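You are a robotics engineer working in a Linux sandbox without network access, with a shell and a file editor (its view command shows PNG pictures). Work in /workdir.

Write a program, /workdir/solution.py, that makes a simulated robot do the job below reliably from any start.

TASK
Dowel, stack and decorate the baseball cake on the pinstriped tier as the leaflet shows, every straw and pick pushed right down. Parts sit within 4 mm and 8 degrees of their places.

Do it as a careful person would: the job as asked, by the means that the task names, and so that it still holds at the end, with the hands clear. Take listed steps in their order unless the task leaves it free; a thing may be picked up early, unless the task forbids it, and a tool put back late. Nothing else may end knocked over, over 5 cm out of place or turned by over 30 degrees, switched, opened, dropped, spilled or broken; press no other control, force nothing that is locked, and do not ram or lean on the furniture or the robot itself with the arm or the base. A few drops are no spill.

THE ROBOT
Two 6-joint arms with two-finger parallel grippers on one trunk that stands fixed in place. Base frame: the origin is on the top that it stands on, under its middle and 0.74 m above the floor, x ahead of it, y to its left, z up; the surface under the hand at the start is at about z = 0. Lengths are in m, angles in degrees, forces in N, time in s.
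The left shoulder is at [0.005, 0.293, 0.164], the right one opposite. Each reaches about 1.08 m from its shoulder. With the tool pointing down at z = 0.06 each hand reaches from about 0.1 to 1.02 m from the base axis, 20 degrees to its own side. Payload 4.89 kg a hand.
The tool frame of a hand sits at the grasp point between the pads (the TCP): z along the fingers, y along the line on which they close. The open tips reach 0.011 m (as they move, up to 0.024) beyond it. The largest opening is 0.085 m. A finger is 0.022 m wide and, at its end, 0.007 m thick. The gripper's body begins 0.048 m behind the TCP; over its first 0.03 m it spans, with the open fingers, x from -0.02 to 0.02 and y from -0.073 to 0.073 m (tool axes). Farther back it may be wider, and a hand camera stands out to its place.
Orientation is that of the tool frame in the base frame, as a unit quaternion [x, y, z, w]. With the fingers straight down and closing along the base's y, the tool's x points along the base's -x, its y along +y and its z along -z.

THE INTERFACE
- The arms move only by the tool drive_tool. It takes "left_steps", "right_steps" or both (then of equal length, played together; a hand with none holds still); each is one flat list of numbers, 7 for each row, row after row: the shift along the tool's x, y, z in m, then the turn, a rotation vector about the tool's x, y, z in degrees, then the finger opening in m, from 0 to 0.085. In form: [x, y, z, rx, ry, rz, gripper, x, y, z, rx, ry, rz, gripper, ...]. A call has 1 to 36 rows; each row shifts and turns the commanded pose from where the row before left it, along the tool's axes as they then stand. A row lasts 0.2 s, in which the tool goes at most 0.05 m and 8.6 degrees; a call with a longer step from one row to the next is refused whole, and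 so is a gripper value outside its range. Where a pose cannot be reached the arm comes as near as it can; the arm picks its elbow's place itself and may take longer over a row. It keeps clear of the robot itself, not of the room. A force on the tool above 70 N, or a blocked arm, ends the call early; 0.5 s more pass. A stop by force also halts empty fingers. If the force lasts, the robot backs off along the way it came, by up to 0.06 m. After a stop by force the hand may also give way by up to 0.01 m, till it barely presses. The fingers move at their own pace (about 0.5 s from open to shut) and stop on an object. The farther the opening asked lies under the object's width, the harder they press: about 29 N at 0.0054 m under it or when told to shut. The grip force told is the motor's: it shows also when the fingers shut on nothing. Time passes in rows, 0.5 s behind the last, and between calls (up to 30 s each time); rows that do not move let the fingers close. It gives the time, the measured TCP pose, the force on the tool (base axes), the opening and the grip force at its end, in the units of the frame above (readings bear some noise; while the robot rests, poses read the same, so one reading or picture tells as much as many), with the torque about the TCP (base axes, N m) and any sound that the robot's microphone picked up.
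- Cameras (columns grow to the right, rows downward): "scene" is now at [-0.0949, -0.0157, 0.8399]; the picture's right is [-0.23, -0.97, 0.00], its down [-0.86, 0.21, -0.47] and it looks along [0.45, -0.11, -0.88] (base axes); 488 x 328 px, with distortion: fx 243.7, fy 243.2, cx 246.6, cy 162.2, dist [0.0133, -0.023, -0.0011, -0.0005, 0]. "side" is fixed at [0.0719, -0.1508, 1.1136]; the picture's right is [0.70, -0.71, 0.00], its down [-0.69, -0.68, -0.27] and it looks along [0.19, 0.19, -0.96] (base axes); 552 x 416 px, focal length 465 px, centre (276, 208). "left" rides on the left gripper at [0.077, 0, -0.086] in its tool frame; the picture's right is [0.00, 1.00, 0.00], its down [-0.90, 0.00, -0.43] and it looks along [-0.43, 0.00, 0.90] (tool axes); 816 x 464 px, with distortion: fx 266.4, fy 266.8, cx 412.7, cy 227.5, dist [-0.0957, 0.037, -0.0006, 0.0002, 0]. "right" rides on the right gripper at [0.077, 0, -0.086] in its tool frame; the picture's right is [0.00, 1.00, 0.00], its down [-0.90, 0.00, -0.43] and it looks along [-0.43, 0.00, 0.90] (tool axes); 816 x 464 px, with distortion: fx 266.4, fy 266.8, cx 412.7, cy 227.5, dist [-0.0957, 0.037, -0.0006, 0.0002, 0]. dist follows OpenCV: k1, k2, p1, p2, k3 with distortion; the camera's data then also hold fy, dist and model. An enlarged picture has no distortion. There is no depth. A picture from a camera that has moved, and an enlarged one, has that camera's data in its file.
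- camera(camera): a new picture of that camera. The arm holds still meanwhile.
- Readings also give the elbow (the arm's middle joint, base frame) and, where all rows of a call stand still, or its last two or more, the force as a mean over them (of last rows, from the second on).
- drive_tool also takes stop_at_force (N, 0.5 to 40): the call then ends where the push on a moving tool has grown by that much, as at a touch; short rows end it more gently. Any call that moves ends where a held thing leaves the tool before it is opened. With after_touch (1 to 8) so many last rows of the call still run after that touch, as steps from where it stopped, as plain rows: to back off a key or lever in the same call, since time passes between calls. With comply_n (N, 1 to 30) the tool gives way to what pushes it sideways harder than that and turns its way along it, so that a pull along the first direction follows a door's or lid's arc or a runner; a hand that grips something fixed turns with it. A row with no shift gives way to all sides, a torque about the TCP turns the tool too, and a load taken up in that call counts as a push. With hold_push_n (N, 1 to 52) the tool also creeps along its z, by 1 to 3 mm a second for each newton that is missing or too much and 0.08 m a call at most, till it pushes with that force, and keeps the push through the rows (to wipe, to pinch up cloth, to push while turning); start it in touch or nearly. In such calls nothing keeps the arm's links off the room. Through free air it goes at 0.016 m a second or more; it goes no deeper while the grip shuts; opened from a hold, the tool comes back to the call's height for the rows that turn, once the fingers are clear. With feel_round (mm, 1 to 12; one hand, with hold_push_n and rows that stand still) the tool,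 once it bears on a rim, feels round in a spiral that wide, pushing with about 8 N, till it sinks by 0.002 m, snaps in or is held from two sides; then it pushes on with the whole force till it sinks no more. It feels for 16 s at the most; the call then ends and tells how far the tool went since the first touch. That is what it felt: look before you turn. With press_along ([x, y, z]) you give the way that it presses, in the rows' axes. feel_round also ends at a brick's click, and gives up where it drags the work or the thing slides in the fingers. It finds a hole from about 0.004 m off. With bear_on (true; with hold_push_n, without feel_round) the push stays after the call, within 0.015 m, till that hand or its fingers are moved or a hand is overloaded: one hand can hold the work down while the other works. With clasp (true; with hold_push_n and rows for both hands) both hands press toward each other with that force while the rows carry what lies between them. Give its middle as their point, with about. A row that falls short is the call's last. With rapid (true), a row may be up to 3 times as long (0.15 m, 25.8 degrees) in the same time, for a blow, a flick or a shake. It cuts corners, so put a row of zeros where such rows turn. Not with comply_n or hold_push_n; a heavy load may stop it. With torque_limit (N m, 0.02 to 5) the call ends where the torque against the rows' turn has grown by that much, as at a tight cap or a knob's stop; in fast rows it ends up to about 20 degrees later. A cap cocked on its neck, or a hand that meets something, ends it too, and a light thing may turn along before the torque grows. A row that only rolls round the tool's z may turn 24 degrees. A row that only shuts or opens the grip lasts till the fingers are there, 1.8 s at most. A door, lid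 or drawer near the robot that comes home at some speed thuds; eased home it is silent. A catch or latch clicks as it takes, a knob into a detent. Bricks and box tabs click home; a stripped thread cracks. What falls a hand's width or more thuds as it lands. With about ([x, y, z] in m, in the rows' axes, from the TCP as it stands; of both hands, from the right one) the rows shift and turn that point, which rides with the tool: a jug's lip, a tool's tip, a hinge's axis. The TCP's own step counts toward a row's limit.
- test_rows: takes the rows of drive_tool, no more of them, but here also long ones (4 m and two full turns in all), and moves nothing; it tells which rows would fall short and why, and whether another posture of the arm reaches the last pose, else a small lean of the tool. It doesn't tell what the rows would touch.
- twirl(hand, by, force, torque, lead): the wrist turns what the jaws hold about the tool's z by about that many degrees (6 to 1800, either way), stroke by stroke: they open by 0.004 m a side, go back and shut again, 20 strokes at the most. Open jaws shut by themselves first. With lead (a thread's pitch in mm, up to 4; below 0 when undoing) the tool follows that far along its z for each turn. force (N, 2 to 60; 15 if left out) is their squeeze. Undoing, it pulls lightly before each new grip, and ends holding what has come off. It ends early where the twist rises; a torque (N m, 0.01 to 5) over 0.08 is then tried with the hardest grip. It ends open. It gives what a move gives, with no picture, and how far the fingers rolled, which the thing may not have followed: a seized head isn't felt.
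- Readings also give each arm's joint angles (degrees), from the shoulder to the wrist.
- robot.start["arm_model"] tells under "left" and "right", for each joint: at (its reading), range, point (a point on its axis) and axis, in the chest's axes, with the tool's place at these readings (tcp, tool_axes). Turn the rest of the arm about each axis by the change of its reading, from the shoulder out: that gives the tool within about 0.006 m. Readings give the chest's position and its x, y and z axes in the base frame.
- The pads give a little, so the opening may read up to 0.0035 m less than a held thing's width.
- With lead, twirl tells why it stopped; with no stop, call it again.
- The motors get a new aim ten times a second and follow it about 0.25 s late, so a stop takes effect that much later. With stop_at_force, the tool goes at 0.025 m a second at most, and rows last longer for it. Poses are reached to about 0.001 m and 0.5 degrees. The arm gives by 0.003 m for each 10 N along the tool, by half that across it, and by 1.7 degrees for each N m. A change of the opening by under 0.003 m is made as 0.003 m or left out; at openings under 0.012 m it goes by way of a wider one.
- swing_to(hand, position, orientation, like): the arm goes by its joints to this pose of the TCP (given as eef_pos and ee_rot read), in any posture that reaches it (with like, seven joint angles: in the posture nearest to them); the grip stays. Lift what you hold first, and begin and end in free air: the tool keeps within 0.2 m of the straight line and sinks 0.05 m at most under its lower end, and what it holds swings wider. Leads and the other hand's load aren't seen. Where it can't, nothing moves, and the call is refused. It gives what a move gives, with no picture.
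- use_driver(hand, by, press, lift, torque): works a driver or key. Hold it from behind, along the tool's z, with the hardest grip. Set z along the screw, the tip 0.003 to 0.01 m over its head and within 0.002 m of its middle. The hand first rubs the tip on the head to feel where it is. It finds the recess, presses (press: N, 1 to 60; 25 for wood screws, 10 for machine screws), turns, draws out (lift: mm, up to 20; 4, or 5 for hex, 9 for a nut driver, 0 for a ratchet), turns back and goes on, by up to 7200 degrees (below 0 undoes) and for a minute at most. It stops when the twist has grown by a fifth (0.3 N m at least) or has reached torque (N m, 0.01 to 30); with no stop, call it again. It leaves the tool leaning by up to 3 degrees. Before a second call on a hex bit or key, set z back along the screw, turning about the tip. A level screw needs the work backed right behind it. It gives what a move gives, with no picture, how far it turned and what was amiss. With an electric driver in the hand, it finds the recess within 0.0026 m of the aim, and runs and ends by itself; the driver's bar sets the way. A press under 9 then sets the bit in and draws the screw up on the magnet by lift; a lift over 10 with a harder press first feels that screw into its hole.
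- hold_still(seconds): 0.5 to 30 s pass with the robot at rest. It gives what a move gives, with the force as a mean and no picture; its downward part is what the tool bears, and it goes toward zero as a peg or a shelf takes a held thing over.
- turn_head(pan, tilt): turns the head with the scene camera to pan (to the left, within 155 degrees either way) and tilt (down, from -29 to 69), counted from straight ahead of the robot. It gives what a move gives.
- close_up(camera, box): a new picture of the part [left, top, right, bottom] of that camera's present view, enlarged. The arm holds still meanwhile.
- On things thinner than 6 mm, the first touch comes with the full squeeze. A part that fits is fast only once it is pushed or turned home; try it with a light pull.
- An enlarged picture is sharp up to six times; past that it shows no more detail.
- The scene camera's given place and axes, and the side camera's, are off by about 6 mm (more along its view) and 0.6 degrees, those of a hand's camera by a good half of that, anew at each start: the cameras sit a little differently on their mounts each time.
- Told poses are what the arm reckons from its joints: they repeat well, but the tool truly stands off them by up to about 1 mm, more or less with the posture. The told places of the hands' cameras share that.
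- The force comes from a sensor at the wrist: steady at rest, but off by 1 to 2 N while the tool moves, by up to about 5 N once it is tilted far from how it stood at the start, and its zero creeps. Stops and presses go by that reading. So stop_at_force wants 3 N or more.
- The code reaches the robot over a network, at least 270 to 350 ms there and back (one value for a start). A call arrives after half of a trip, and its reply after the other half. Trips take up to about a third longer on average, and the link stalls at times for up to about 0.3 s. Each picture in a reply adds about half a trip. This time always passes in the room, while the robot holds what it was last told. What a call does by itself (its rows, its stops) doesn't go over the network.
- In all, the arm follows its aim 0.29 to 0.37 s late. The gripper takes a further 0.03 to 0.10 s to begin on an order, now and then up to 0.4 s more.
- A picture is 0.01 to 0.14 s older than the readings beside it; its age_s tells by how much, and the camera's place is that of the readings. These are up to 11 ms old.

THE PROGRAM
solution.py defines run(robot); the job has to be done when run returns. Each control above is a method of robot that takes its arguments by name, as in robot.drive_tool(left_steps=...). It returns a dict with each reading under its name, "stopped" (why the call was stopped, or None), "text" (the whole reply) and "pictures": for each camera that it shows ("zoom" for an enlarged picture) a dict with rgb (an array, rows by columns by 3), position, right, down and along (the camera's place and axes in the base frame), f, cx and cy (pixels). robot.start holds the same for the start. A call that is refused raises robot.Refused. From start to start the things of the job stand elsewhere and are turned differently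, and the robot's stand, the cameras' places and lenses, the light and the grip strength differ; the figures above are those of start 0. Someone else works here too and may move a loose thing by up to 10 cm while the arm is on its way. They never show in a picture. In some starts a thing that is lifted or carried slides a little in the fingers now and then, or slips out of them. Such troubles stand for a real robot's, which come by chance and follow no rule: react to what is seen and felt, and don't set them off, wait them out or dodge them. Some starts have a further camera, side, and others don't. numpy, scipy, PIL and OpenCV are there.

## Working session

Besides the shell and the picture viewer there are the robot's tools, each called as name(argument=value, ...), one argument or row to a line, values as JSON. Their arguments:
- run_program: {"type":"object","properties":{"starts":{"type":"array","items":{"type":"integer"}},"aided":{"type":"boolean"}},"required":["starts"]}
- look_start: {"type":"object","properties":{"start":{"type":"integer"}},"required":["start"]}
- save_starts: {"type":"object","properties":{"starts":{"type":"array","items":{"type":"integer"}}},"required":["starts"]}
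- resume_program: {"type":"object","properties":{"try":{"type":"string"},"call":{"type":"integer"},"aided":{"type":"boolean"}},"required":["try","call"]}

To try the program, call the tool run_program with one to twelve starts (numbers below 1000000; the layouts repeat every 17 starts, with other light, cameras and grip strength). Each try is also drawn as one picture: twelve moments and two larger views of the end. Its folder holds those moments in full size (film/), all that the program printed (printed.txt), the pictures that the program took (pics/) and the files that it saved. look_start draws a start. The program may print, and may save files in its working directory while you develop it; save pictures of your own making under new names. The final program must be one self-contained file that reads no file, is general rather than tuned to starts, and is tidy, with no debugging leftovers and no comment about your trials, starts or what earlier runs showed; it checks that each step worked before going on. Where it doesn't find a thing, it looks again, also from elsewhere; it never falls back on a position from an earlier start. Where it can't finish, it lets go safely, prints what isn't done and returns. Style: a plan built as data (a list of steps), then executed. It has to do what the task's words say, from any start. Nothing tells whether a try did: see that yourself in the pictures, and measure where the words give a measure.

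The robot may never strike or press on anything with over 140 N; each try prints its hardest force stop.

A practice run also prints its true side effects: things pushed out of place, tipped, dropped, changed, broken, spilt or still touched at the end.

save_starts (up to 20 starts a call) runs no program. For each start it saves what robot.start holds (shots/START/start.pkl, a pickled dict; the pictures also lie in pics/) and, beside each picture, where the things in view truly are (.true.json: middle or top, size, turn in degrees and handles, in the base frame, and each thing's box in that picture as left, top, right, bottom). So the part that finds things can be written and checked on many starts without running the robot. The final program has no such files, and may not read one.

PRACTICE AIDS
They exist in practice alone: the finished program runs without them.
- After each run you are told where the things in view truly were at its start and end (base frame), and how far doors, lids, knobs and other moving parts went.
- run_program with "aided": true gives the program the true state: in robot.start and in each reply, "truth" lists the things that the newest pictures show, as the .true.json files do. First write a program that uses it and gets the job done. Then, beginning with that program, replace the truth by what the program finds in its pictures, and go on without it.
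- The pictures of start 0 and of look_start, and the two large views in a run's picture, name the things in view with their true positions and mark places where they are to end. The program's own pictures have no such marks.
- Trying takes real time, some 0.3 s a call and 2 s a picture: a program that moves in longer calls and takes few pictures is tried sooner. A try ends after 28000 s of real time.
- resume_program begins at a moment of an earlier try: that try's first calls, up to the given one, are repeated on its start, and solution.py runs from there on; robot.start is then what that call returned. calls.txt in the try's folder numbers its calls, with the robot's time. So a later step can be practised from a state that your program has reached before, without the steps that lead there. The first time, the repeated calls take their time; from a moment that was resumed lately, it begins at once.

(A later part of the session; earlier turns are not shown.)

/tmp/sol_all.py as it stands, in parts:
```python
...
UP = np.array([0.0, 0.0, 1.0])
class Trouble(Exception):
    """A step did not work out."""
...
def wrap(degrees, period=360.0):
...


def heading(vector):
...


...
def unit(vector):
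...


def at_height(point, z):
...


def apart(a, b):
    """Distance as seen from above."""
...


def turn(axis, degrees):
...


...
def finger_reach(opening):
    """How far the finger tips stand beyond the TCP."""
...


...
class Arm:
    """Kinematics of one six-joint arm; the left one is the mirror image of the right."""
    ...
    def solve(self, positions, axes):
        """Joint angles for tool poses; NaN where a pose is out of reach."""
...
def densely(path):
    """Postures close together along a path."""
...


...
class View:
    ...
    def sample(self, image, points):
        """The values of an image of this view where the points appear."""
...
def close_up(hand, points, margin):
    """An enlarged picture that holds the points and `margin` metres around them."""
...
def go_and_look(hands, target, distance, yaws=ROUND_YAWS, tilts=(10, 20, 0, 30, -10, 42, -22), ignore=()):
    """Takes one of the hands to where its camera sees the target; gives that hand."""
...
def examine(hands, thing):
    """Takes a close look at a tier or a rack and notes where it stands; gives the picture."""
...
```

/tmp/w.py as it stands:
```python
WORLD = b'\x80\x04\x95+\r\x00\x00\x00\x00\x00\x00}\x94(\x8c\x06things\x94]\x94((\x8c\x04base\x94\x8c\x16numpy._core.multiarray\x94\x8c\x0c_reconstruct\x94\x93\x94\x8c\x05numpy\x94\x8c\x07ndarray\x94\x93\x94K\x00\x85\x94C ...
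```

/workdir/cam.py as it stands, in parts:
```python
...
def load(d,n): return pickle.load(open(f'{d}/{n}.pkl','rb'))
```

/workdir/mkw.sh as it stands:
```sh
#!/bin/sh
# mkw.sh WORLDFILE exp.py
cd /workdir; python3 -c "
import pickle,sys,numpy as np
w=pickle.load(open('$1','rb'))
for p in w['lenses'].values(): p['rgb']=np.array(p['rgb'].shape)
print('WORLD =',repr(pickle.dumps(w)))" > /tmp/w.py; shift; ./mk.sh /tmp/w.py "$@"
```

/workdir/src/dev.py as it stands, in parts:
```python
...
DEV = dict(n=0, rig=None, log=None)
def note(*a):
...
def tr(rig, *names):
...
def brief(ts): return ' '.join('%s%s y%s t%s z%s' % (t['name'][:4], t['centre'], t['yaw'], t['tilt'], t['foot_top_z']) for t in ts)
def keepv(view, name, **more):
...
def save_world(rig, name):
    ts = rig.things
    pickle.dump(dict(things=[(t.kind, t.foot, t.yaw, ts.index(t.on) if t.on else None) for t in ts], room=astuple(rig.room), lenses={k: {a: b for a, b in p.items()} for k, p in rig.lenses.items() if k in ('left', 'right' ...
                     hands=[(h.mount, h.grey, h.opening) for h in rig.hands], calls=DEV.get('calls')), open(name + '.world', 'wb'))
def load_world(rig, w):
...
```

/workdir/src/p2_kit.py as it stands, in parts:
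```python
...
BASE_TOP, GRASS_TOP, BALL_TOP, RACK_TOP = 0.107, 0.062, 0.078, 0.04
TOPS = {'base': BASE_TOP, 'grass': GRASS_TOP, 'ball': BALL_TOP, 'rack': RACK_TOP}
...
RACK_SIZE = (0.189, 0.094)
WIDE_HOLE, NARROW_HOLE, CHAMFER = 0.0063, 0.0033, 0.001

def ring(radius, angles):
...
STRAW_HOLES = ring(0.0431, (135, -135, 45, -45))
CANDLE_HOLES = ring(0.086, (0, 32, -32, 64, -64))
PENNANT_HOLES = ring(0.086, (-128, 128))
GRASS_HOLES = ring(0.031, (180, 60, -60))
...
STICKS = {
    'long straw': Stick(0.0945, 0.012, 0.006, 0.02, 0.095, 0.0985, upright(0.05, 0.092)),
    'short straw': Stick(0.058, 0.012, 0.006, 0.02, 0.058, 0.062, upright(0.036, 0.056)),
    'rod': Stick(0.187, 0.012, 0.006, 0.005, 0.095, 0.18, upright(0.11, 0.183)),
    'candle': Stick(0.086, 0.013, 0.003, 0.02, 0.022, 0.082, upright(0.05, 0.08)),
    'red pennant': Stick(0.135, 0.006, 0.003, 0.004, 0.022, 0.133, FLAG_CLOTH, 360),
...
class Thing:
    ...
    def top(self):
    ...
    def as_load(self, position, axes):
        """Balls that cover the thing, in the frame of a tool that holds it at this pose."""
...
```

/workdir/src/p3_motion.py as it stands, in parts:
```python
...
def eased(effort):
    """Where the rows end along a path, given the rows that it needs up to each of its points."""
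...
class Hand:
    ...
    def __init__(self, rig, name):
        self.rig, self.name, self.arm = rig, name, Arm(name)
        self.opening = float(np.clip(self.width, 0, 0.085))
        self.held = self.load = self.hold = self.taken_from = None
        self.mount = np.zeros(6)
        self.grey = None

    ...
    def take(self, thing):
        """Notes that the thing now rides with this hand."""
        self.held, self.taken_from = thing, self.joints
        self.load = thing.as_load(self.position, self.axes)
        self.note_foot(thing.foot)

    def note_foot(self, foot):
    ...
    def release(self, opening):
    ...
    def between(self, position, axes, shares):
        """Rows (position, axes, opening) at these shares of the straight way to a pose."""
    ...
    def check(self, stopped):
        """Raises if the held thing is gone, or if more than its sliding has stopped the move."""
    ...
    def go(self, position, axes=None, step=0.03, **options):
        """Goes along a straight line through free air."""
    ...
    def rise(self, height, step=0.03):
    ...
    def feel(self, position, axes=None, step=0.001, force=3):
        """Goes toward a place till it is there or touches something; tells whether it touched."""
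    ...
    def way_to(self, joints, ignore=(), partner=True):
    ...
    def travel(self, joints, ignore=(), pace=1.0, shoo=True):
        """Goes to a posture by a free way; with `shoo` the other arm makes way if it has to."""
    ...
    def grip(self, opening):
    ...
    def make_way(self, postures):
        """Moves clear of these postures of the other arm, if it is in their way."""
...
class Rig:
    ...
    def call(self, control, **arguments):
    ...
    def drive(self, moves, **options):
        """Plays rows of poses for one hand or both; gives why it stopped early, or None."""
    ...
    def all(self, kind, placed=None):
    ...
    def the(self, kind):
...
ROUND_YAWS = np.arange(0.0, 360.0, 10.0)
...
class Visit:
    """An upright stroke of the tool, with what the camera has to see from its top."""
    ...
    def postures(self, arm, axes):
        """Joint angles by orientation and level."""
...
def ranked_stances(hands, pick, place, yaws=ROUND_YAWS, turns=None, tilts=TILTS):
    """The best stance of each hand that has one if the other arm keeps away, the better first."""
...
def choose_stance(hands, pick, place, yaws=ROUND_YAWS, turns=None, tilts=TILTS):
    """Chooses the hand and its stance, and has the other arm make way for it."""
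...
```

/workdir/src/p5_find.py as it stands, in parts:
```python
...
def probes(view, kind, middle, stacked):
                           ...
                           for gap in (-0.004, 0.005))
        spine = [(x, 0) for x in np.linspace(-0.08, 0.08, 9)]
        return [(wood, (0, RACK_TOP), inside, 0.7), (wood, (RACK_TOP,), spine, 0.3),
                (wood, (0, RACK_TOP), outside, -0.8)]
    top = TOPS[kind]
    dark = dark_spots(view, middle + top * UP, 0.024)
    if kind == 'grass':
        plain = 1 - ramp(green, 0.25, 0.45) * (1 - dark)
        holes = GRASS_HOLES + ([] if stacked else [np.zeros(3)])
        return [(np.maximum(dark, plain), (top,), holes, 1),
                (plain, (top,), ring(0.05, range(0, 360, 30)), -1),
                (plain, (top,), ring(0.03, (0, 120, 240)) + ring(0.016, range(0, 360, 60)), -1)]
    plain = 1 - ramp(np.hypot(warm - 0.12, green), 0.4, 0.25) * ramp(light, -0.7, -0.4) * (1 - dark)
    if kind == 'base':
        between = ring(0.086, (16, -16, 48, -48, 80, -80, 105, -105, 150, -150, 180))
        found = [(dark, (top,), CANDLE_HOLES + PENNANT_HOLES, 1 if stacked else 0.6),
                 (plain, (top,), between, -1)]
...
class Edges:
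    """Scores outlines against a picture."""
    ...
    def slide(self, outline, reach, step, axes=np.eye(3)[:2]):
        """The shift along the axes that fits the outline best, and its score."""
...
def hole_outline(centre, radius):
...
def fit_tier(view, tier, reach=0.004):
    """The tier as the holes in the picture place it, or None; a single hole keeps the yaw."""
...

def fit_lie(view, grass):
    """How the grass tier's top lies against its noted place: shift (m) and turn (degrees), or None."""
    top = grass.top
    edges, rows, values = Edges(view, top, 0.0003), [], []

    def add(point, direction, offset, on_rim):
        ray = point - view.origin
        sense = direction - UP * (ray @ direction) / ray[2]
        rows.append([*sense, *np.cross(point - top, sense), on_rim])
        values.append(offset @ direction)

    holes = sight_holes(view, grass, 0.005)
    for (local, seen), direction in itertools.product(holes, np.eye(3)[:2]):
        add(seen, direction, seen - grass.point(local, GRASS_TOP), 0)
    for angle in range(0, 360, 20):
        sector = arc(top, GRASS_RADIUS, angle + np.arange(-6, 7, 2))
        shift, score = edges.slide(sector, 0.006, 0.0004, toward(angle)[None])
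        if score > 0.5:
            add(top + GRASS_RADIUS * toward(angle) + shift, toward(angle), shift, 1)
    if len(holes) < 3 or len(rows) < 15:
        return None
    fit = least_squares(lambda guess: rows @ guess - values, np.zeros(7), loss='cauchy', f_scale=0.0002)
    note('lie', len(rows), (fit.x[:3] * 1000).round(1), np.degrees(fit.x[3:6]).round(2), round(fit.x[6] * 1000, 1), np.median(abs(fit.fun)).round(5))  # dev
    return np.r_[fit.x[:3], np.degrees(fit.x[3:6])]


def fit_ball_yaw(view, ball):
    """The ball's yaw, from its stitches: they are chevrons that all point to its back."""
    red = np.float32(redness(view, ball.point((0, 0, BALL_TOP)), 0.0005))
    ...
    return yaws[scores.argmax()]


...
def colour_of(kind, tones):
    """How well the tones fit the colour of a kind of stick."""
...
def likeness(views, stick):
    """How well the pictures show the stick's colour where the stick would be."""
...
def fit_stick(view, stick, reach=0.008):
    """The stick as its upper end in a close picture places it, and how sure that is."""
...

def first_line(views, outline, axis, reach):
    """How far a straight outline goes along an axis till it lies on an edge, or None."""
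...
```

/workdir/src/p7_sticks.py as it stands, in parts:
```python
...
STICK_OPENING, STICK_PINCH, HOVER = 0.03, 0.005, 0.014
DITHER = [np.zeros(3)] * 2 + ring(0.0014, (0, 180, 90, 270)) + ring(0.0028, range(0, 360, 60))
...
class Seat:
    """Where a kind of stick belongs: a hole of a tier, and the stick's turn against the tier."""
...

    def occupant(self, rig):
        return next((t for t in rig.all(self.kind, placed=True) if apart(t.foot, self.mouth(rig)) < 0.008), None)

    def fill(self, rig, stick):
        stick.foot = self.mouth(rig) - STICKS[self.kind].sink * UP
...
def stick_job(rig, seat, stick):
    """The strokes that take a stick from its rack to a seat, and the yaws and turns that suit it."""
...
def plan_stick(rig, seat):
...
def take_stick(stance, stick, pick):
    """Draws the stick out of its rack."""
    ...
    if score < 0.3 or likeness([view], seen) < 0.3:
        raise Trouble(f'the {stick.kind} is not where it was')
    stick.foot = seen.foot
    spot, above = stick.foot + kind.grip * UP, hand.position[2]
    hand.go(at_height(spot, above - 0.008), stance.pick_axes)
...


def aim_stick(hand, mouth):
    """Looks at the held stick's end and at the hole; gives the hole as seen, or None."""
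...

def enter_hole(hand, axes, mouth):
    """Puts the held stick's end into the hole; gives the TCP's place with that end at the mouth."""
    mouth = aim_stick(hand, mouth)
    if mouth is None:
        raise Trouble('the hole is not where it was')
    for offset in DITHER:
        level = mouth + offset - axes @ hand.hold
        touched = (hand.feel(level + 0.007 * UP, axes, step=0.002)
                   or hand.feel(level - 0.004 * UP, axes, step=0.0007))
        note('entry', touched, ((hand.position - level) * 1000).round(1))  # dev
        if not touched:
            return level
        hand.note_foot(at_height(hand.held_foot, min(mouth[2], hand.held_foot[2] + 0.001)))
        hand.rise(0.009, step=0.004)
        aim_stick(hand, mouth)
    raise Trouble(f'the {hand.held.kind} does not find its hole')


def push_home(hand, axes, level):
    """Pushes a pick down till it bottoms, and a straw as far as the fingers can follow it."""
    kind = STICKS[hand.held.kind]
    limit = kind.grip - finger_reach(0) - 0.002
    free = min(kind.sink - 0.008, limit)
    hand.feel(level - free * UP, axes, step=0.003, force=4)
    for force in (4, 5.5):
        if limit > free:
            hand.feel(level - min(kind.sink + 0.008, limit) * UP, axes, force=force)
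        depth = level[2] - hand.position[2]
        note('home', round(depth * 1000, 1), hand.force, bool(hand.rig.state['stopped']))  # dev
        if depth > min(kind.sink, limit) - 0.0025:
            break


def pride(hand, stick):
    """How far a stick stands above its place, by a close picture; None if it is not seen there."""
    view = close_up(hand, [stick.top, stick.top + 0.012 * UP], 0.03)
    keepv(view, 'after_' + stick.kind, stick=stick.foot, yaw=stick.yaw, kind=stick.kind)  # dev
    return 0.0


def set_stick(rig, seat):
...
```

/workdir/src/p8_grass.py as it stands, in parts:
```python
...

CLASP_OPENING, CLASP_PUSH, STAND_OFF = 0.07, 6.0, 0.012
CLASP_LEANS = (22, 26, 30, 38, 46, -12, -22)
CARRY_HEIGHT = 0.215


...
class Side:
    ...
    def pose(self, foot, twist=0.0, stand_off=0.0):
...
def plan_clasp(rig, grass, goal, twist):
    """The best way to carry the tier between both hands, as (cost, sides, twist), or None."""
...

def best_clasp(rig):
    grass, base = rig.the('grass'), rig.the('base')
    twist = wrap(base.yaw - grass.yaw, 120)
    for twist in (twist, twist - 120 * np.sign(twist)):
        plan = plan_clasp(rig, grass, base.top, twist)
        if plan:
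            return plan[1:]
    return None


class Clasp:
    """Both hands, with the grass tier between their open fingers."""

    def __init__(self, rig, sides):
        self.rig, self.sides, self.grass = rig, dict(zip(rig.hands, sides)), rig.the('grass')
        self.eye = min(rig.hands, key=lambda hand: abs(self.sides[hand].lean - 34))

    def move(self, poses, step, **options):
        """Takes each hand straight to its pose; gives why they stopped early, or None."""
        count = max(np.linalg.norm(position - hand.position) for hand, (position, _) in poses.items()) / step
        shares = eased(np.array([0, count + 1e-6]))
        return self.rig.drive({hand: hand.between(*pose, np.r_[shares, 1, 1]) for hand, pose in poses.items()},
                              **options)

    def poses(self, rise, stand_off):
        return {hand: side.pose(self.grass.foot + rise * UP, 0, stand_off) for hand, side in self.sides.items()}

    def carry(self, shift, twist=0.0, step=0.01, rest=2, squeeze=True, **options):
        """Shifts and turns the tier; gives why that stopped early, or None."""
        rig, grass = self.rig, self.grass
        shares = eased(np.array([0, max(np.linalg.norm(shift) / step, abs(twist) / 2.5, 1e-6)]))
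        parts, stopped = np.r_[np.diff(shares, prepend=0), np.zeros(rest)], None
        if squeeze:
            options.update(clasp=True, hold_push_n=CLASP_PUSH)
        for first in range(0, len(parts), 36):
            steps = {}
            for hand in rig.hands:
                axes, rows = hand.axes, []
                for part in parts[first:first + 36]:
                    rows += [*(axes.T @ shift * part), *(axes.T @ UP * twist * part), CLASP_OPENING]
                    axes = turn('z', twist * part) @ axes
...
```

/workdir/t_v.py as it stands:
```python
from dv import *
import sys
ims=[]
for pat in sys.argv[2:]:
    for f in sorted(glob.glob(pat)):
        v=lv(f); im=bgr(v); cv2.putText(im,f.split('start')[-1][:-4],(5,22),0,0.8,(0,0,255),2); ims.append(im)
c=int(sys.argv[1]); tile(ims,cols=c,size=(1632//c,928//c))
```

View /workdir/v/a.png

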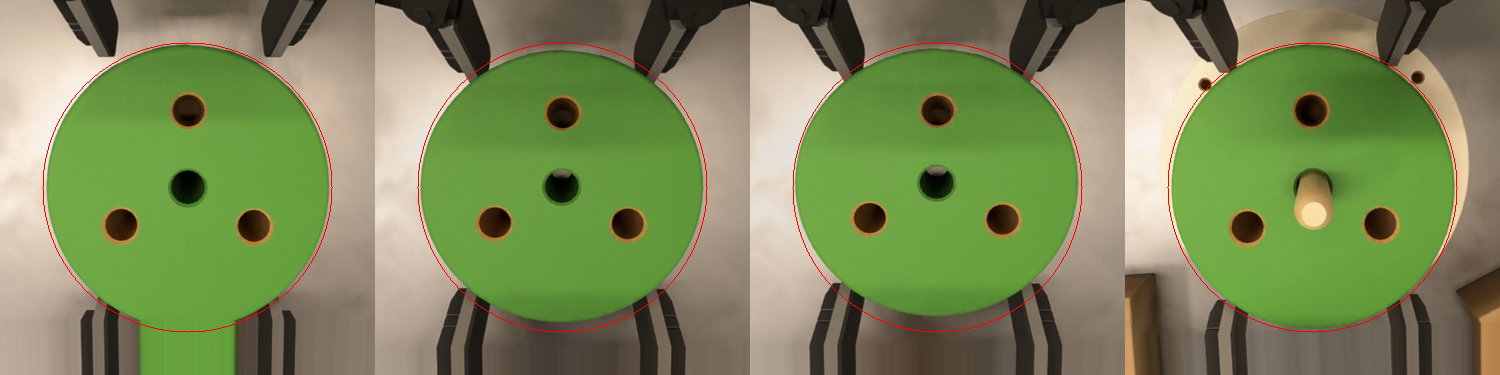

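```bash
cd /workdir && python3 t_v.py 4 'runs/026_start0/017_after*' 'runs/026_start0/029_after*' 'runs/021_start35/*after_[crs]*'
```

```text
(no output)
```

View /workdir/v/a.png

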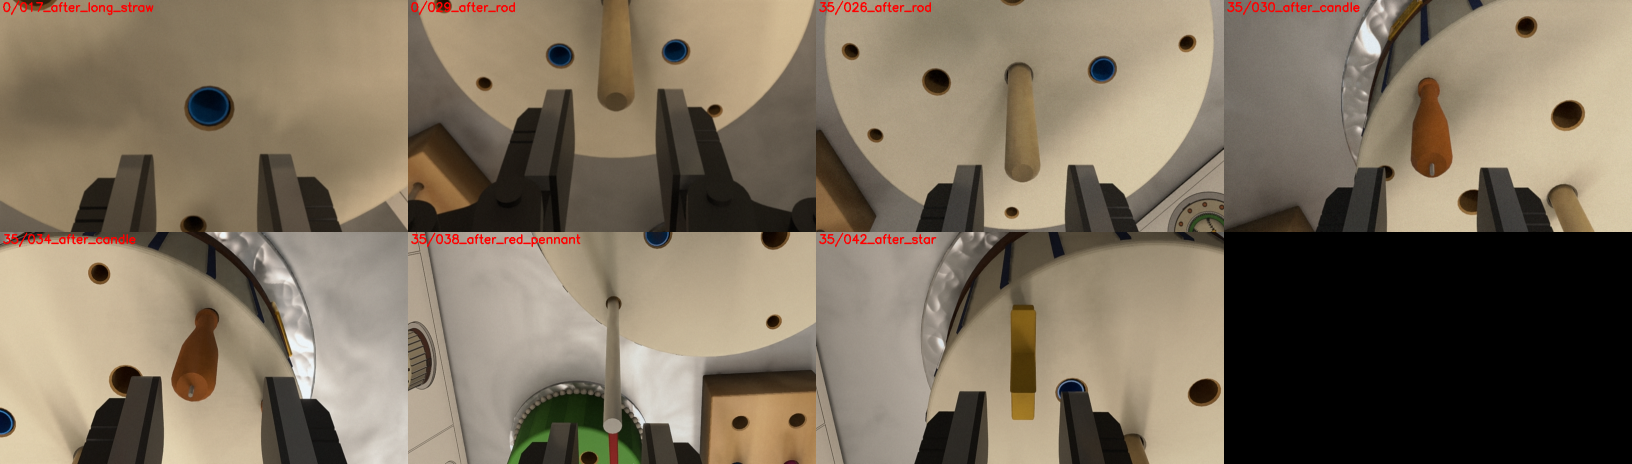

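```bash
cd /workdir && python3 - <<'E'
f='/workdir/src/p5_find.py'; s=open(f).read()
s=s[:s.index("def fit_lie(")]+s[s.index("def fit_ball_yaw("):]
s=s.replace('''def first_line(views''','''def straw_pride(view, straw):
    """How far a straw stands out of its hole, by how far its colour reaches; None if it is not there."""
    ray = straw.top - view.origin
    away, spans = unit(at_height(ray, 0)), np.arange(0.002, 0.024, 0.0002)
    points = straw.top + np.outer(spans, away)[:, None] + np.outer((-0.001, 0, 0.001), np.cross(UP, away))
    coloured = colour_of(straw.kind, view.sample(view.tones, points)).mean(1) > 0.5
    if coloured.sum() < 3:
        return None
    return (spans[coloured][-1] - STICKS[straw.kind].stem) * -ray[2] / (ray @ away)


def first_line(views''')
open(f,'w').write(s)

f='/workdir/src/p7_sticks.py'; s=open(f).read()
s=s.replace("""    def occupant(self, rig):
        return next((t for t in rig.all(self.kind, placed=True) if apart(t.foot, self.mouth(rig)) < 0.008), None)
""","""    def occupant(self, rig):
        return next((stick for stick in rig.all(self.kind, placed=True)
                     if apart(stick.foot, self.mouth(rig)) < 0.008), None)
""")
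s=s.replace("""        raise Trouble(f'the {stick.kind} is not where it was')
    stick.foot = seen.foot
""","""        raise Trouble(f'the {stick.kind} is not where it was')
    stick.foot = seen.foot
""")
s=s[:s.index("def enter_hole(")]+'''def enter_hole(hand, axes, mouth):
    """Puts the held stick's end into a hole; gives the TCP's place with that end at the mouth."""
    for offset in DITHER:
        level = mouth + offset - axes @ hand.hold
        touched = (hand.feel(level + 0.007 * UP, axes, step=0.002)
                   or hand.feel(level - 0.004 * UP, axes, step=0.0007))
        note('entry', touched, ((hand.position - level) * 1000).round(1))  # dev
        if not touched:
            return level
        hand.note_foot(at_height(hand.held_foot, mouth[2]))
        hand.rise(0.009, step=0.004)
        aim_stick(hand, mouth)
    raise Trouble(f'the {hand.held.kind} does not find its hole')


def push_home(hand, axes, level):
    """Pushes a pick down till it bottoms, and a straw as far as the fingers can follow it."""
    kind = STICKS[hand.held.kind]
    limit = kind.grip - finger_reach(0) - 0.002
    easy = limit if limit < kind.sink else kind.sink - 0.009
    hand.feel(level - easy * UP, axes, step=0.003, force=4)
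    for force in (4, 5.5):
        if limit > kind.sink or level[2] - hand.position[2] < limit - 0.002:
            hand.feel(level - min(kind.sink + 0.008, limit) * UP, axes, force=force)
        depth = level[2] - hand.position[2]
        note('home', round(depth * 1000, 1), bool(hand.rig.state['stopped']))  # dev
        if depth > min(kind.sink, limit) - 0.007:
            return
    raise Trouble(f'the {hand.held.kind} does not go down')


def return_stick(stance, pick, place):
    """Stands the held stick in its rack again."""
    hand, stick = stance.hand, stance.hand.held
    if apart(hand.position, place.spot) < 0.01:
        hand.go(at_height(hand.position, place.spot[2] + place.rise), step=0.008)
    hand.travel(pick.postures(hand.arm, stance.pick_axes[None])[0, -1])
    level = enter_hole(hand, stance.pick_axes, at_height(stick.foot, RACK_TOP))
    hand.feel(level + (stick.foot[2] - RACK_TOP) * UP, step=0.002, force=4)
    hand.release(STICK_OPENING)
    hand.rise(pick.rise)


def insert_stick(stance, place, mouth):
    """Sets the held stick into a hole and lets go; gives where the hole was seen."""
    hand, axes = stance.hand, stance.place_axes
    hand.travel(place.postures(hand.arm, axes[None])[0, -1])
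    mouth = aim_stick(hand, mouth)
    if mouth is None:
        raise Trouble('the hole is not where it was')
    push_home(hand, axes, enter_hole(hand, axes, mouth))
    hand.release(STICKS[hand.held.kind].width + 0.012)
    return mouth


def press_straw(hand, straw):
    """Presses a straw flush with the shut finger tips."""
    above = hand.position
    hand.grip(0.004)
    flush = straw.top + finger_reach(0) * UP
    hand.feel(flush + 0.024 * UP, step=0.004)
    hand.feel(flush + 0.0005 * UP, force=5)
    hand.go(above)


def check_stick(hand, stick):
    """Makes sure by a close picture that the stick stands in its hole, and a straw flush."""
    for _ in range(3):
        view = close_up(hand, [stick.top, stick.top - 0.02 * UP], 0.03)
        keepv(view, 'after_' + stick.kind, stick=stick.foot, yaw=stick.yaw, kind=stick.kind)  # dev
        if 'straw' in stick.kind:
            pride = straw_pride(view, stick)
            note('pride', pride)  # dev
            if pride is None:
                break
            if pride < 0.0025:
                return
            press_straw(hand, stick)
        else:
            seen, score = fit_stick(view, stick)
            note('stands', round(score, 2), round(likeness([view], seen), 2), ((seen.foot - stick.foot)[:2] * 1000).round(1))  # dev
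            if score > 0.25 and likeness([view], seen) > 0.2:
                return
            break
    raise Trouble(f'the {stick.kind} is not seen to be home')


def set_stick(rig, seat):
    stick = seat.occupant(rig)
    if stick:
        hand = go_and_look(rig.hands, stick.top, 0.15, tilts=(20, 30, 10), ignore=rig.things)
        check_stick(hand, stick)
        return
    stick, stance = plan_stick(rig, seat)
    hand, (pick, place, *_) = stance.hand, stick_job(rig, seat, stick)
    try:
        take_stick(stance, stick, pick)
        mouth = insert_stick(stance, place, seat.mouth(rig))
    except Trouble:
        if hand.held and hand.gripping:
            return_stick(stance, pick, place)
        raise
    seat.fill(rig, stick)
    stick.foot = at_height(mouth, stick.foot[2])
    hand.rise(0.04)
    check_stick(hand, stick)
    note('true', brief(sorted(tr(rig, stick.kind.split()[-1]), key=lambda t: apart(t['centre'], mouth))[:1]), mouth)  # dev
'''
open(f,'w').write(s)

f='/workdir/src/p8_grass.py'; s=open(f).read()
s=s.replace("0.07, 6.0, 0.012","0.07, 8.0, 0.012")
s=s.replace("CARRY_HEIGHT = 0.215\n","CARRY_HEIGHT = 0.218\nROD_DITHER = [np.zeros(3)] + ring(0.0035, range(0, 360, 60)) + ring(0.0065, range(30, 390, 40))\n")
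s=s[:s.index("def best_clasp(")]+'''def best_clasp(rig):
    """The hands' sides and the turn for stacking the grass tier, or None."""
    grass, base = rig.the('grass'), rig.the('base')
    least = wrap(base.yaw - grass.yaw, 120)
    plans = [plan_clasp(rig, grass, base.top, twist)
             for twist in (least, least - 120 * np.sign(least)) if abs(twist) < 95]
    return min(filter(None, plans), key=lambda plan: plan[0] + abs(plan[2]) / 20, default=(0, None, 0))[1:]


def seat_tier(rig, tier, below):
    rig.shift(tier, replace(tier, foot=at_height(tier.foot, below.top[2])))
    tier.on = below


def rehearse_grass(rig):
    if best_clasp(rig)[0] is None:
        return False
    grass, base = rig.the('grass'), rig.the('base')
    grass.foot, grass.yaw, grass.on = base.top, base.yaw, base
    return True


class Clasp:
    """Both hands, with the grass tier between their open fingers."""

    def __init__(self, rig, sides):
        self.rig, self.sides, self.grass = rig, dict(zip(rig.hands, sides)), rig.the('grass')
        self.eye = min(rig.hands, key=lambda hand: abs(self.sides[hand].lean - 28))

    middle = property(lambda self: (self.rig.left.position + self.rig.right.position) / 2)
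    force = property(lambda self: self.rig.left.force + self.rig.right.force)

    def poses(self, rise, stand_off):
        return {hand: side.pose(self.grass.foot + rise * UP, 0, stand_off) for hand, side in self.sides.items()}

    def move(self, poses, step, **options):
        """Takes each hand straight to its pose."""
        for _ in range(4):
            way = max(np.linalg.norm(position - hand.position) for hand, (position, _) in poses.items())
            shares = np.r_[eased(np.array([0, way / step + 1e-6])), 1, 1]
            stopped = self.rig.drive({hand: hand.between(*pose, shares) for hand, pose in poses.items()},
                                     **options)
            self.eye.check(stopped)
            if not stopped:
                return

    def sight(self):
        """Notes where the tier stands, by a picture from between the fingers."""
        view = close_up(self.eye, self.grass.top, 0.07)
        keepv(view, 'clasp')  # dev
        seen = fit_tier(view, self.grass, 0.007)
        if seen is None:
            raise Trouble('the grass tier is not where it was')
        note('grass', ((seen.foot - self.grass.foot) * 1000).round(1), round(seen.yaw - self.grass.yaw, 1))  # dev
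        self.grass.foot = seen.foot

    def reach(self):
        """Brings the hands beside the tier."""
        above = {hand: hand.arm.solve(*pose)[0] for hand, pose in self.poses(0.08, STAND_OFF).items()}
        first, second = sorted(above, key=lambda hand: -apart(self.grass.foot, Arm.SHOULDER * hand.arm.mirror))
        for hand in above:
            hand.opening = CLASP_OPENING
        second.make_way(np.linspace(first.joints, above[first], 8))
        first.travel(above[first])
        if second.way_to(above[second])[1] < -0.005:
            first.make_way(densely(second.way_to(above[second], partner=False)[0] or [above[second]] * 2)[::-3])
            second.travel(above[second])
            first.travel(above[first], shoo=False)
        else:
            second.travel(above[second], shoo=False)
        self.sight()
        try:
            self.move(self.poses(0, STAND_OFF), 0.004, stop_at_force=5)
            self.sight()
        except Trouble:
            self.withdraw()
            raise

    def withdraw(self):
        self.move({hand: (at_height(hand.position, self.grass.top[2] + 0.08), hand.axes) for hand in self.sides}, 0.02)

    def close(self):
        self.move(self.poses(0, 0.002), 0.002)
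        for _ in range(3):
            self.carry(self.grass.foot, rest=12)
            across = unit(self.rig.left.position - self.rig.right.position)
            if (self.rig.left.force - self.rig.right.force) @ across / 2 > 0.7 * CLASP_PUSH:
                return
        raise Trouble('the hands find nothing between them')

    def open(self):
        self.move({hand: (hand.position + STAND_OFF * unit(at_height(hand.position - self.middle, 0)), hand.axes)
                   for hand in self.sides}, 0.004)
        self.withdraw()

    def carry(self, foot, yaw=None, step=0.012, rest=0):
        """Takes the tier straight to this place and yaw, with both hands pressing on it."""
        rig, grass = self.rig, self.grass
        for _ in range(6):
            shift, twist = foot - grass.foot, 0.0 if yaw is None else yaw - grass.yaw
            shares = eased(np.array([0, max(np.linalg.norm(shift) / step, abs(twist) / 3, 1e-6)]))
            parts, steps = np.r_[np.diff(shares, prepend=0), np.zeros(rest)], {}
            for hand in rig.hands:
                axes, rows = hand.axes, []
                for part in parts[:36]:
                    rows += [*(axes.T @ shift * part), *(axes.T @ UP * twist * part), CLASP_OPENING]
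                    axes = turn('z', twist * part) @ axes
                steps[f'{hand.name}_steps'] = np.round(rows, 6).tolist()
            about = rig.right.axes.T @ (grass.foot + 0.04 * UP - rig.right.position)
            before, axes = self.middle, self.eye.axes
            stopped = rig.call('drive_tool', **steps, about=about.tolist(), clasp=True,
                               hold_push_n=CLASP_PUSH)['stopped']
            turned = heading((self.eye.axes @ axes.T)[:, 0])
            grass.foot = self.middle + turn('z', turned) @ (grass.foot - before)
            grass.yaw += turned
            note('carry', stopped or '', grass.foot, rig.left.force, rig.right.force)  # dev
            self.eye.check(stopped)
            if not stopped and len(parts) <= 36:
                break
        if np.linalg.norm(foot - grass.foot) > 0.006:
            raise Trouble('the hands fall short with the grass tier')

    def lift(self, height, step=0.012):
        self.carry(at_height(self.grass.foot, height), step=step)

    def lower(self, height, step):
        """Goes down in steps, giving way sideways, till something takes the weight; tells whether it did."""
        free, aim = self.force, self.grass.foot.copy()
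        while aim[2] > height + 1e-4:
            push = self.force - free
            if np.hypot(*push[:2]) > 2:
                aim += 0.0007 * unit(at_height(push, 0))
            aim[2] = max(aim[2] - step, height)
            self.carry(aim, step=0.004)
            if (self.force - free)[2] > 3.5:
                return True
        return False

    def centre_hole(self):
        """Where the camera sees the held tier's middle hole."""
        view = close_up(self.eye, self.grass.top, 0.07)
        keepv(view, 'held_grass')  # dev
        edges = Edges(view, self.grass.top, 0.0003)
        shift, score = edges.slide(hole_outline(self.grass.top, ROD_HOLE), 0.008, 0.0004)
        note('centre', round(score, 2), (shift * 1000).round(1), brief(tr(self.rig, 'grass')))  # dev
        if score < 0.3:
            raise Trouble('the grass tier is not between the hands')
        return self.grass.foot + shift

    def thread(self, rod):
        """Lowers the tier over the rod, till the rod shows above it."""
        miss = at_height(self.centre_hole() - self.grass.foot, 0)
        for offset in ROD_DITHER:
            self.carry(rod.top + offset - miss / 2 + 0.009 * UP, step=0.003)
            if not self.lower(rod.top[2] - 0.008, 0.0017):
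                break
            self.lift(rod.top[2] + 0.009, step=0.003)
        else:
            raise Trouble('the grass tier does not find the rod')
        self.lower(BASE_TOP + 0.012, 0.008)
        seen = replace(rod, foot=at_height(self.grass.foot, rod.foot[2]))
        view = close_up(self.eye, [rod.top, self.grass.top], 0.03)
        keepv(view, 'threaded')  # dev
        note('threaded', round(fit_stick(view, seen)[1], 2), likeness([view], seen))  # dev
        if self.grass.top[2] > rod.top[2] - 0.01 or fit_stick(view, seen)[1] < 0.2:
            raise Trouble('the rod does not come through the grass tier')

    def land(self, height):
        self.lift(height + 0.009, step=0.004)
        self.lower(height - 0.004, 0.0013)
        self.grass.foot = at_height(self.grass.foot, height)
        self.open()


def stack_grass(rig):
    grass, base, rod = rig.the('grass'), rig.the('base'), rig.the('rod')
    if not grass.placed:
        examine(rig.hands, grass)
        sides, twist = best_clasp(rig)
        if sides is None:
            raise Trouble('the hands cannot both get at the grass tier')
        note(sides, twist)  # dev
        clasp = Clasp(rig, sides)
        clasp.reach()
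        start = replace(grass)
        try:
            clasp.close()
            clasp.lift(0.015, step=0.004)
            clasp.centre_hole()
            clasp.lift(CARRY_HEIGHT)
            clasp.carry(at_height(rod.foot, CARRY_HEIGHT), start.yaw + twist)
            clasp.thread(rod)
        except Trouble:
            if apart(grass.foot, start.foot) > 0.01:
                clasp.lift(CARRY_HEIGHT, step=0.006)
                clasp.carry(at_height(start.foot, CARRY_HEIGHT), start.yaw)
            clasp.land(0.0)
            raise
        clasp.land(BASE_TOP)
        grass.on = base
    examine(rig.hands, grass)
    note('stacked', (grass.foot - base.foot)[:2] * 1000, wrap(grass.yaw - base.yaw, 120), brief(tr(rig, 'grass', 'pinstr')))  # dev
    if apart(grass.foot, base.foot) > 0.006 or abs(wrap(grass.yaw - base.yaw, 120)) > 7:
        raise Trouble('the grass tier does not sit right')
'''
s=s.replace('''def seat_tier(rig, tier, below):
    rig.shift(tier, replace(tier, foot=at_height(tier.foot, below.top[2])))
    tier.on = below


''','')
open(f,'w').write(s)
f='/workdir/src/p2_kit.py'; s=open(f).read()
s=s.replace("WIDE_HOLE, NARROW_HOLE, CHAMFER = 0.0063, 0.0033, 0.001","ROD_HOLE, WIDE_HOLE, NARROW_HOLE, CHAMFER = 0.0068, 0.0063, 0.0033, 0.001")
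open(f,'w').write(s)
f='/workdir/src/p3_motion.py'; s=open(f).read()
s=s.replace("self.held = self.load = self.hold = self.taken_from = None","self.held = self.load = self.hold = None")
s=s.replace("        self.held, self.taken_from = thing, self.joints\n        self.load = thing.as_load(self.position, self.axes)\n","        self.held, self.load = thing, thing.as_load(self.position, self.axes)\n")
open(f,'w').write(s)
f='/workdir/src/p5_find.py'; s=open(f).read()
s=s.replace("holes = GRASS_HOLES + ([] if stacked else [np.zeros(3)])","holes = GRASS_HOLES + ([] if stacked or middle[2] > 0 else [np.zeros(3)])")
open(f,'w').write(s)
E
cat > src/p9_ball.py <<'E'


# ---------------------------------------------------------------- the ball

BALL_OPENING, BALL_PINCH, BALL_SQUEEZE = 0.085, 0.0765, 10.0
BALL_GRIP, BALL_HOVER = 0.058, 0.012


def ball_job(rig):
    """The strokes that take the ball and set it on the rod, and the turn between them."""
    ball, grass, rod = rig.the('ball'), rig.the('grass'), rig.the('rod')
    pick = Visit(ball.foot + BALL_GRIP * UP, CARRY_HEIGHT, BALL_OPENING, [ball.top], [ball])
    place = Visit(at_height(rod.foot, grass.top[2] + BALL_GRIP), CARRY_HEIGHT - grass.top[2], BALL_OPENING,
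                  [], [ball])
    return pick, place, ROUND_YAWS, [rig.the('base').yaw - ball.yaw], (0,)


def rehearse_ball(rig):
    if not any(ranked_stances([hand], *ball_job(rig)) for hand in rig.hands):
        return False
    ball, grass = rig.the('ball'), rig.the('grass')
    ball.foot, ball.yaw, ball.on = grass.top, rig.the('base').yaw, grass
    return True


def sight_rod(stance, place):
    """Where the rod's top is, as seen from the pose from which the hand will also see the ball."""
    hand, rod = stance.hand, stance.hand.rig.the('rod')
    hand.travel(place.postures(hand.arm, stance.place_axes[None])[0, -1], [hand.rig.the('ball')])
    hand.go(rod.top + (BALL_HOVER + 0.012) * UP, stance.place_axes, step=0.005, stop_at_force=5)
    view = close_up(hand, [rod.top, rod.top - 0.03 * UP], 0.025)
    seen, score = fit_stick(view, rod)
    keepv(view, 'rod_top')  # dev
    note('rod', round(score, 2), ((seen.foot - rod.foot) * 1000).round(1))  # dev
    hand.rise(0.04)
    if score < 0.2:
        raise Trouble('the rod is not where it was')
    return seen.top


def sight_ball(hand, ball):
    view = close_up(hand, ball.top, 0.03)
    keepv(view, 'pre_ball')  # dev
    seen = fit_tier(view, ball, 0.006)
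    if seen is None:
        raise Trouble('the ball is not where it was')
    note('ball', ((seen.foot - ball.foot) * 1000).round(1))  # dev
    ball.foot = seen.foot


def take_ball(stance, pick):
    """Pinches the ball above its widest part, no harder than it takes, and lifts it straight up."""
    hand, axes, ball = stance.hand, stance.pick_axes, stance.hand.rig.the('ball')
    hand.travel(pick.postures(hand.arm, axes[None])[0, 1])
    try:
        sight_ball(hand, ball)
        hand.go(ball.top + (BALL_HOVER + 0.012) * UP, axes, step=0.005, stop_at_force=4)
        sight_ball(hand, ball)
        hand.go(ball.foot + (BALL_GRIP + 0.008) * UP, axes, step=0.003, stop_at_force=4)
        hand.feel(ball.foot + (BALL_GRIP - 0.004) * UP, axes)
        for opening in BALL_PINCH - np.array([0, 0.003, 0.006]):
            hand.grip(opening)
            note('pinch', ((hand.position - ball.foot) * 1000).round(1), hand.width, hand.squeeze)  # dev
            if hand.squeeze > BALL_SQUEEZE * (1 if opening == BALL_PINCH else 0.5):
                break
        if not hand.gripping:
            raise Trouble('the fingers have missed the ball')
        hand.take(ball)
        hand.rise(0.03, step=0.004)
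        hand.rise(CARRY_HEIGHT - 0.03, step=0.012)
    except Trouble:
        if not hand.gripping:
            hand.release(BALL_OPENING)
            hand.go(at_height(hand.position, max(hand.position[2], 0.16)))
        raise


def thread_ball(hand, axes, rod_top, seat):
    """Lowers the held ball over the rod till it sits at the height `seat`."""
    for offset in ROD_DITHER:
        level = rod_top + offset - axes @ hand.hold
        touched = (hand.feel(level + 0.008 * UP, axes, step=0.003)
                   or hand.feel(level - 0.008 * UP, axes, step=0.0008))
        note('thread', touched, ((hand.position - level) * 1000).round(1), hand.squeeze)  # dev
        if not touched:
            hand.feel(level + (seat - rod_top[2] - 0.004) * UP, axes, force=4)
            note('seat', hand.held_foot, hand.squeeze, hand.force)  # dev
            if hand.held_foot[2] < seat + 0.012:
                return
        hand.go(level + 0.014 * UP, step=0.004)
    raise Trouble('the ball does not find the rod')


def return_ball(stance, pick):
    """Sets the held ball down where it stood."""
    hand = stance.hand
    if apart(hand.position, pick.spot) > 0.01:
        hand.go(at_height(hand.position, pick.spot[2] + pick.rise), step=0.008)
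        hand.travel(pick.postures(hand.arm, stance.pick_axes[None])[0, -1], pace=0.4)
    hand.go(at_height(hand.position, pick.spot[2] + 0.015), step=0.012)
    hand.feel(at_height(hand.position, pick.spot[2] - 0.005))
    hand.release(BALL_OPENING)
    hand.rise(0.1)


def stack_ball(rig):
    ball, grass, base = rig.the('ball'), rig.the('grass'), rig.the('base')
    if not ball.placed:
        examine(rig.hands, ball)
        stance = choose_stance(rig.hands, *ball_job(rig))
        hand, (pick, place, *_) = stance.hand, ball_job(rig)
        hand.opening = BALL_OPENING
        rod_top = sight_rod(stance, place)
        try:
            take_ball(stance, pick)
            hand.travel(place.postures(hand.arm, stance.place_axes[None])[0, -1], pace=0.4)
            thread_ball(hand, stance.place_axes, rod_top, grass.top[2])
        except Trouble:
            if hand.held and hand.gripping:
                return_ball(stance, pick)
            raise
        ball.foot, ball.yaw, ball.on = at_height(hand.held_foot, grass.top[2]), base.yaw, grass
        hand.release(BALL_OPENING)
        hand.rise(0.07, step=0.012)
    examine(rig.hands, ball)
    note('stacked', (ball.foot - base.foot)[:2] * 1000, wrap(ball.yaw - base.yaw), brief(tr(rig, 'baseball', 'pinstr')))  # dev
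    if apart(ball.foot, base.foot) > 0.006 or abs(wrap(ball.yaw - base.yaw)) > 7:
        raise Trouble('the ball does not sit right')
E
cat > src/p9z_plan.py <<'E'


# ---------------------------------------------------------------- the plan

@dataclass
class Step:
    name: str
    perform: callable
    rehearse: callable = None
    arguments: tuple = ()
    concerns: tuple = ()        # what is looked at anew before another attempt
    attempts: int = 4


def stick_steps(kind, tier, holes, turn=0.0):
    return [Step(f'{kind} {number}' if len(holes) > 1 else kind, set_stick, rehearse_stick,
                 (Seat(kind, tier, hole, turn),), (kind, 'base', tier))
            for number, hole in enumerate(holes, 1)]


BUILD = [
    *stick_steps('long straw', 'base', STRAW_HOLES),
    *stick_steps('rod', 'base', [np.zeros(3)]),
    Step('grass tier', stack_grass, rehearse_grass, concerns=('base',)),
    *stick_steps('short straw', 'grass', GRASS_HOLES),
    Step('ball', stack_ball, rehearse_ball, concerns=('base',), attempts=8),
    *stick_steps('candle', 'base', CANDLE_HOLES),
    *stick_steps('red pennant', 'base', PENNANT_HOLES[:1], -90),
    *stick_steps('yellow pennant', 'base', PENNANT_HOLES[1:], 90),
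    *stick_steps('star', 'ball', [np.zeros(3)], 90),
]
PLAN = [
    Step('finding the parts', find_things, attempts=2),
    Step('checking the cameras', check_cameras),
    Step('measuring the parts', measure_things),
    *BUILD,
]


def let_go(rig):
    """Sets down whatever a hand still holds, on what lies under it."""
    for hand in rig.hands:
        if hand.held and hand.gripping:
            hand.feel(at_height(hand.position, 0.03), step=0.002)
        if hand.held:
            hand.release(min(hand.width + 0.02, 0.085))
            hand.rise(0.05)


def review(rig, kinds):
    """Looks anew at these tiers, and at the racks of these sticks."""
    for kind in dict.fromkeys(kinds):
        things = rig.all(kind) if kind in TOPS else [stick.on for stick in rig.all(kind, placed=False)]
        for thing in things[:1]:
            examine(rig.hands, thing)


def clear_hands(rig):
    """Takes both arms away from the cake."""
    for hand in rig.hands:
        hand.make_way_of(rig)


def achieve(rig, step):
    """Tries a step till it has worked; tells whether it has."""
    for attempt in range(step.attempts):
        note('==', step.name)  # dev
        try:
            if attempt:
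                let_go(rig)
                review(rig, step.concerns)
            step.perform(rig, *step.arguments)
            save_world(rig, 'w_' + step.name.replace(' ', '_'))  # dev
            return True
        except Trouble as trouble:
            print(f'{step.name}: {trouble}')
            note('TROUBLE', trouble)  # dev
    return False


def run(robot):
    rig = Rig(robot)
    DEV['rig'] = rig  # dev
    left_to_do = list(PLAN)
    left_to_do = DEV.get('resume', lambda rig, steps: steps)(rig, left_to_do)  # dev
    while left_to_do and achieve(rig, left_to_do[0]):
        left_to_do.pop(0)
    print('not done: ' + ', '.join(step.name for step in left_to_do) if left_to_do else 'done')
E
cat > res.sh <<'E'
#!/bin/sh
# res.sh RUN STEPNAME : build a solution that goes on after that step
cd /workdir; n=$(echo "$2" | tr ' ' '_'); w=runs/$1/w_$n.world; [ -f $w ] || w=runs/$1/w.world
cat > /tmp/r.py <<F
def _resume(rig, steps):
    load_world(rig, pickle.loads(WORLD)); return steps[[s.name for s in steps].index('$2') + 1:]
DEV['resume'] = _resume
_Rig = Rig
def Rig(robot):
    robot.start.setdefault('pictures', {}); return _Rig(robot)
F
./mkw.sh $w /tmp/r.py; python3 -c "
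import pickle,solution; w=pickle.load(open('$w','rb')); t=w.get('time')
if t: print([l for l in open('runs/$1/calls.txt') if float(l.split()[1])<=t+0.05][-1])"
E
chmod +x res.sh; sed -i "s/calls=DEV.get('calls'))/time=rig.state['time_s'])/" src/dev.py; sed -i "s/lenses={k: {a: b for a, b in p.items()} for k, p in rig.lenses.items() if k in ('left', 'right')}/lenses={k: dict(p, rgb=np.array(p['rgb'].shape)) for k, p in rig.lenses.items() if k in ('left', 'right')}/" src/dev.py; sed -i "s/for p in w\['lenses'\].values(): p\['rgb'\]=np.array(p\['rgb'\].shape)/for p in w['lenses'].values(): p['rgb']=np.array(p['rgb'].shape) if p['rgb'].ndim>1 else p['rgb']/" mkw.sh; ./res.sh 026_start0 rod; head -3 runs/026_start0/calls.txt
```

```text
1 2.4 s drive_tool
2 2.7 s camera
3 3.2 s camera
```

resume_program(
  try="026_start0",
  call=102,
  aided=true,
)

```text
start 0: the program ran to its end; ended at 540 s after 123 calls; force stops 0; side effects: none; picture: runs/029_start0/film.png
truly, at the start (base frame, m): pinstriped tier middle [0.359, -0.081, 0.054], turned -88.0 degrees; grass tier middle [0.398, 0.171, 0.031], turned -90.0 degrees; baseball tier middle [0.427, -0.385, 0.039], turned -58.0 degrees; long dowel straw middle [0.157, 0.104, 0.067], turned 93.0 degrees; long dowel straw middle [0.197, 0.199, 0.067], turned 93.0 degrees; long dowel straw middle [0.2, 0.153, 0.067], turned 93.0 degrees; long dowel straw middle [0.203, 0.107, 0.067], turned 93.0 degrees; short dowel straw middle [0.148, 0.242, 0.049], turned 93.0 degrees; short dowel straw middle [0.151, 0.196, 0.049], turned 93.0 degrees; short dowel straw middle [0.154, 0.15, 0.049], turned 93.0 degrees; centre rod middle [0.194, 0.245, 0.099], turned 93.0 degrees; bat candle middle [0.159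, -0.284, 0.063], turned 118.0 degrees; bat candle middle [0.181, -0.325, 0.063], turned 118.0 degrees; bat candle middle [0.202, -0.365, 0.063], turned 118.0 degrees; bat candle middle [0.224, -0.406, 0.063], turned 118.0 degrees; bat candle middle [0.221, -0.303, 0.063], turned 118.0 degrees
truly, at the end (base frame, m): pinstriped tier middle [0.359, -0.081, 0.054], turned -88.0 degrees; grass tier middle [0.359, -0.081, 0.138], turned -89.0 degrees; baseball tier middle [0.427, -0.385, 0.039], turned -58.0 degrees; long dowel straw middle [0.39, -0.11, 0.059], turned 103.0 degrees; long dowel straw middle [0.327, -0.051, 0.059], turned 79.0 degrees; long dowel straw middle [0.329, -0.112, 0.059], turned 81.0 degrees; long dowel straw middle [0.389, -0.049, 0.059], turned 99.0 degrees; short dowel straw middle [0.39, -0.081, 0.14], turned 69.0 degrees; short dowel straw middle [0.343, -0.055, 0.14], turned 144.0 degrees; short dowel straw middle [0.345, -0.108, 0.14], turned 82.0 degrees; centre rod middle [0.358, -0.081, 0.106], turned 64.0 degrees; bat candle middle [0.159, -0.284, 0.063], turned 118.0 degrees; bat candle middle [0.221, -0.303, 0.063], turned 118.0 degrees; pennant middle [0.187, -0.238, 0.072], turned 118.0 degrees; pennant middle [0.278, -0.409, 0.072], turned -62.0 degrees; star topper middle [0.243, -0.344, 0.061], turned -62.0 degrees
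ball: no arm can get there
ball: no arm can get there
ball: no arm can get there
ball: no arm can get there
ball: no arm can get there
ball: no arm can get there
ball: no arm can get there
ball: no arm can get there
not done: ball, candle 1, candle 2, candle 3, candle 4, candle 5, red pennant, yellow pennant, star
```

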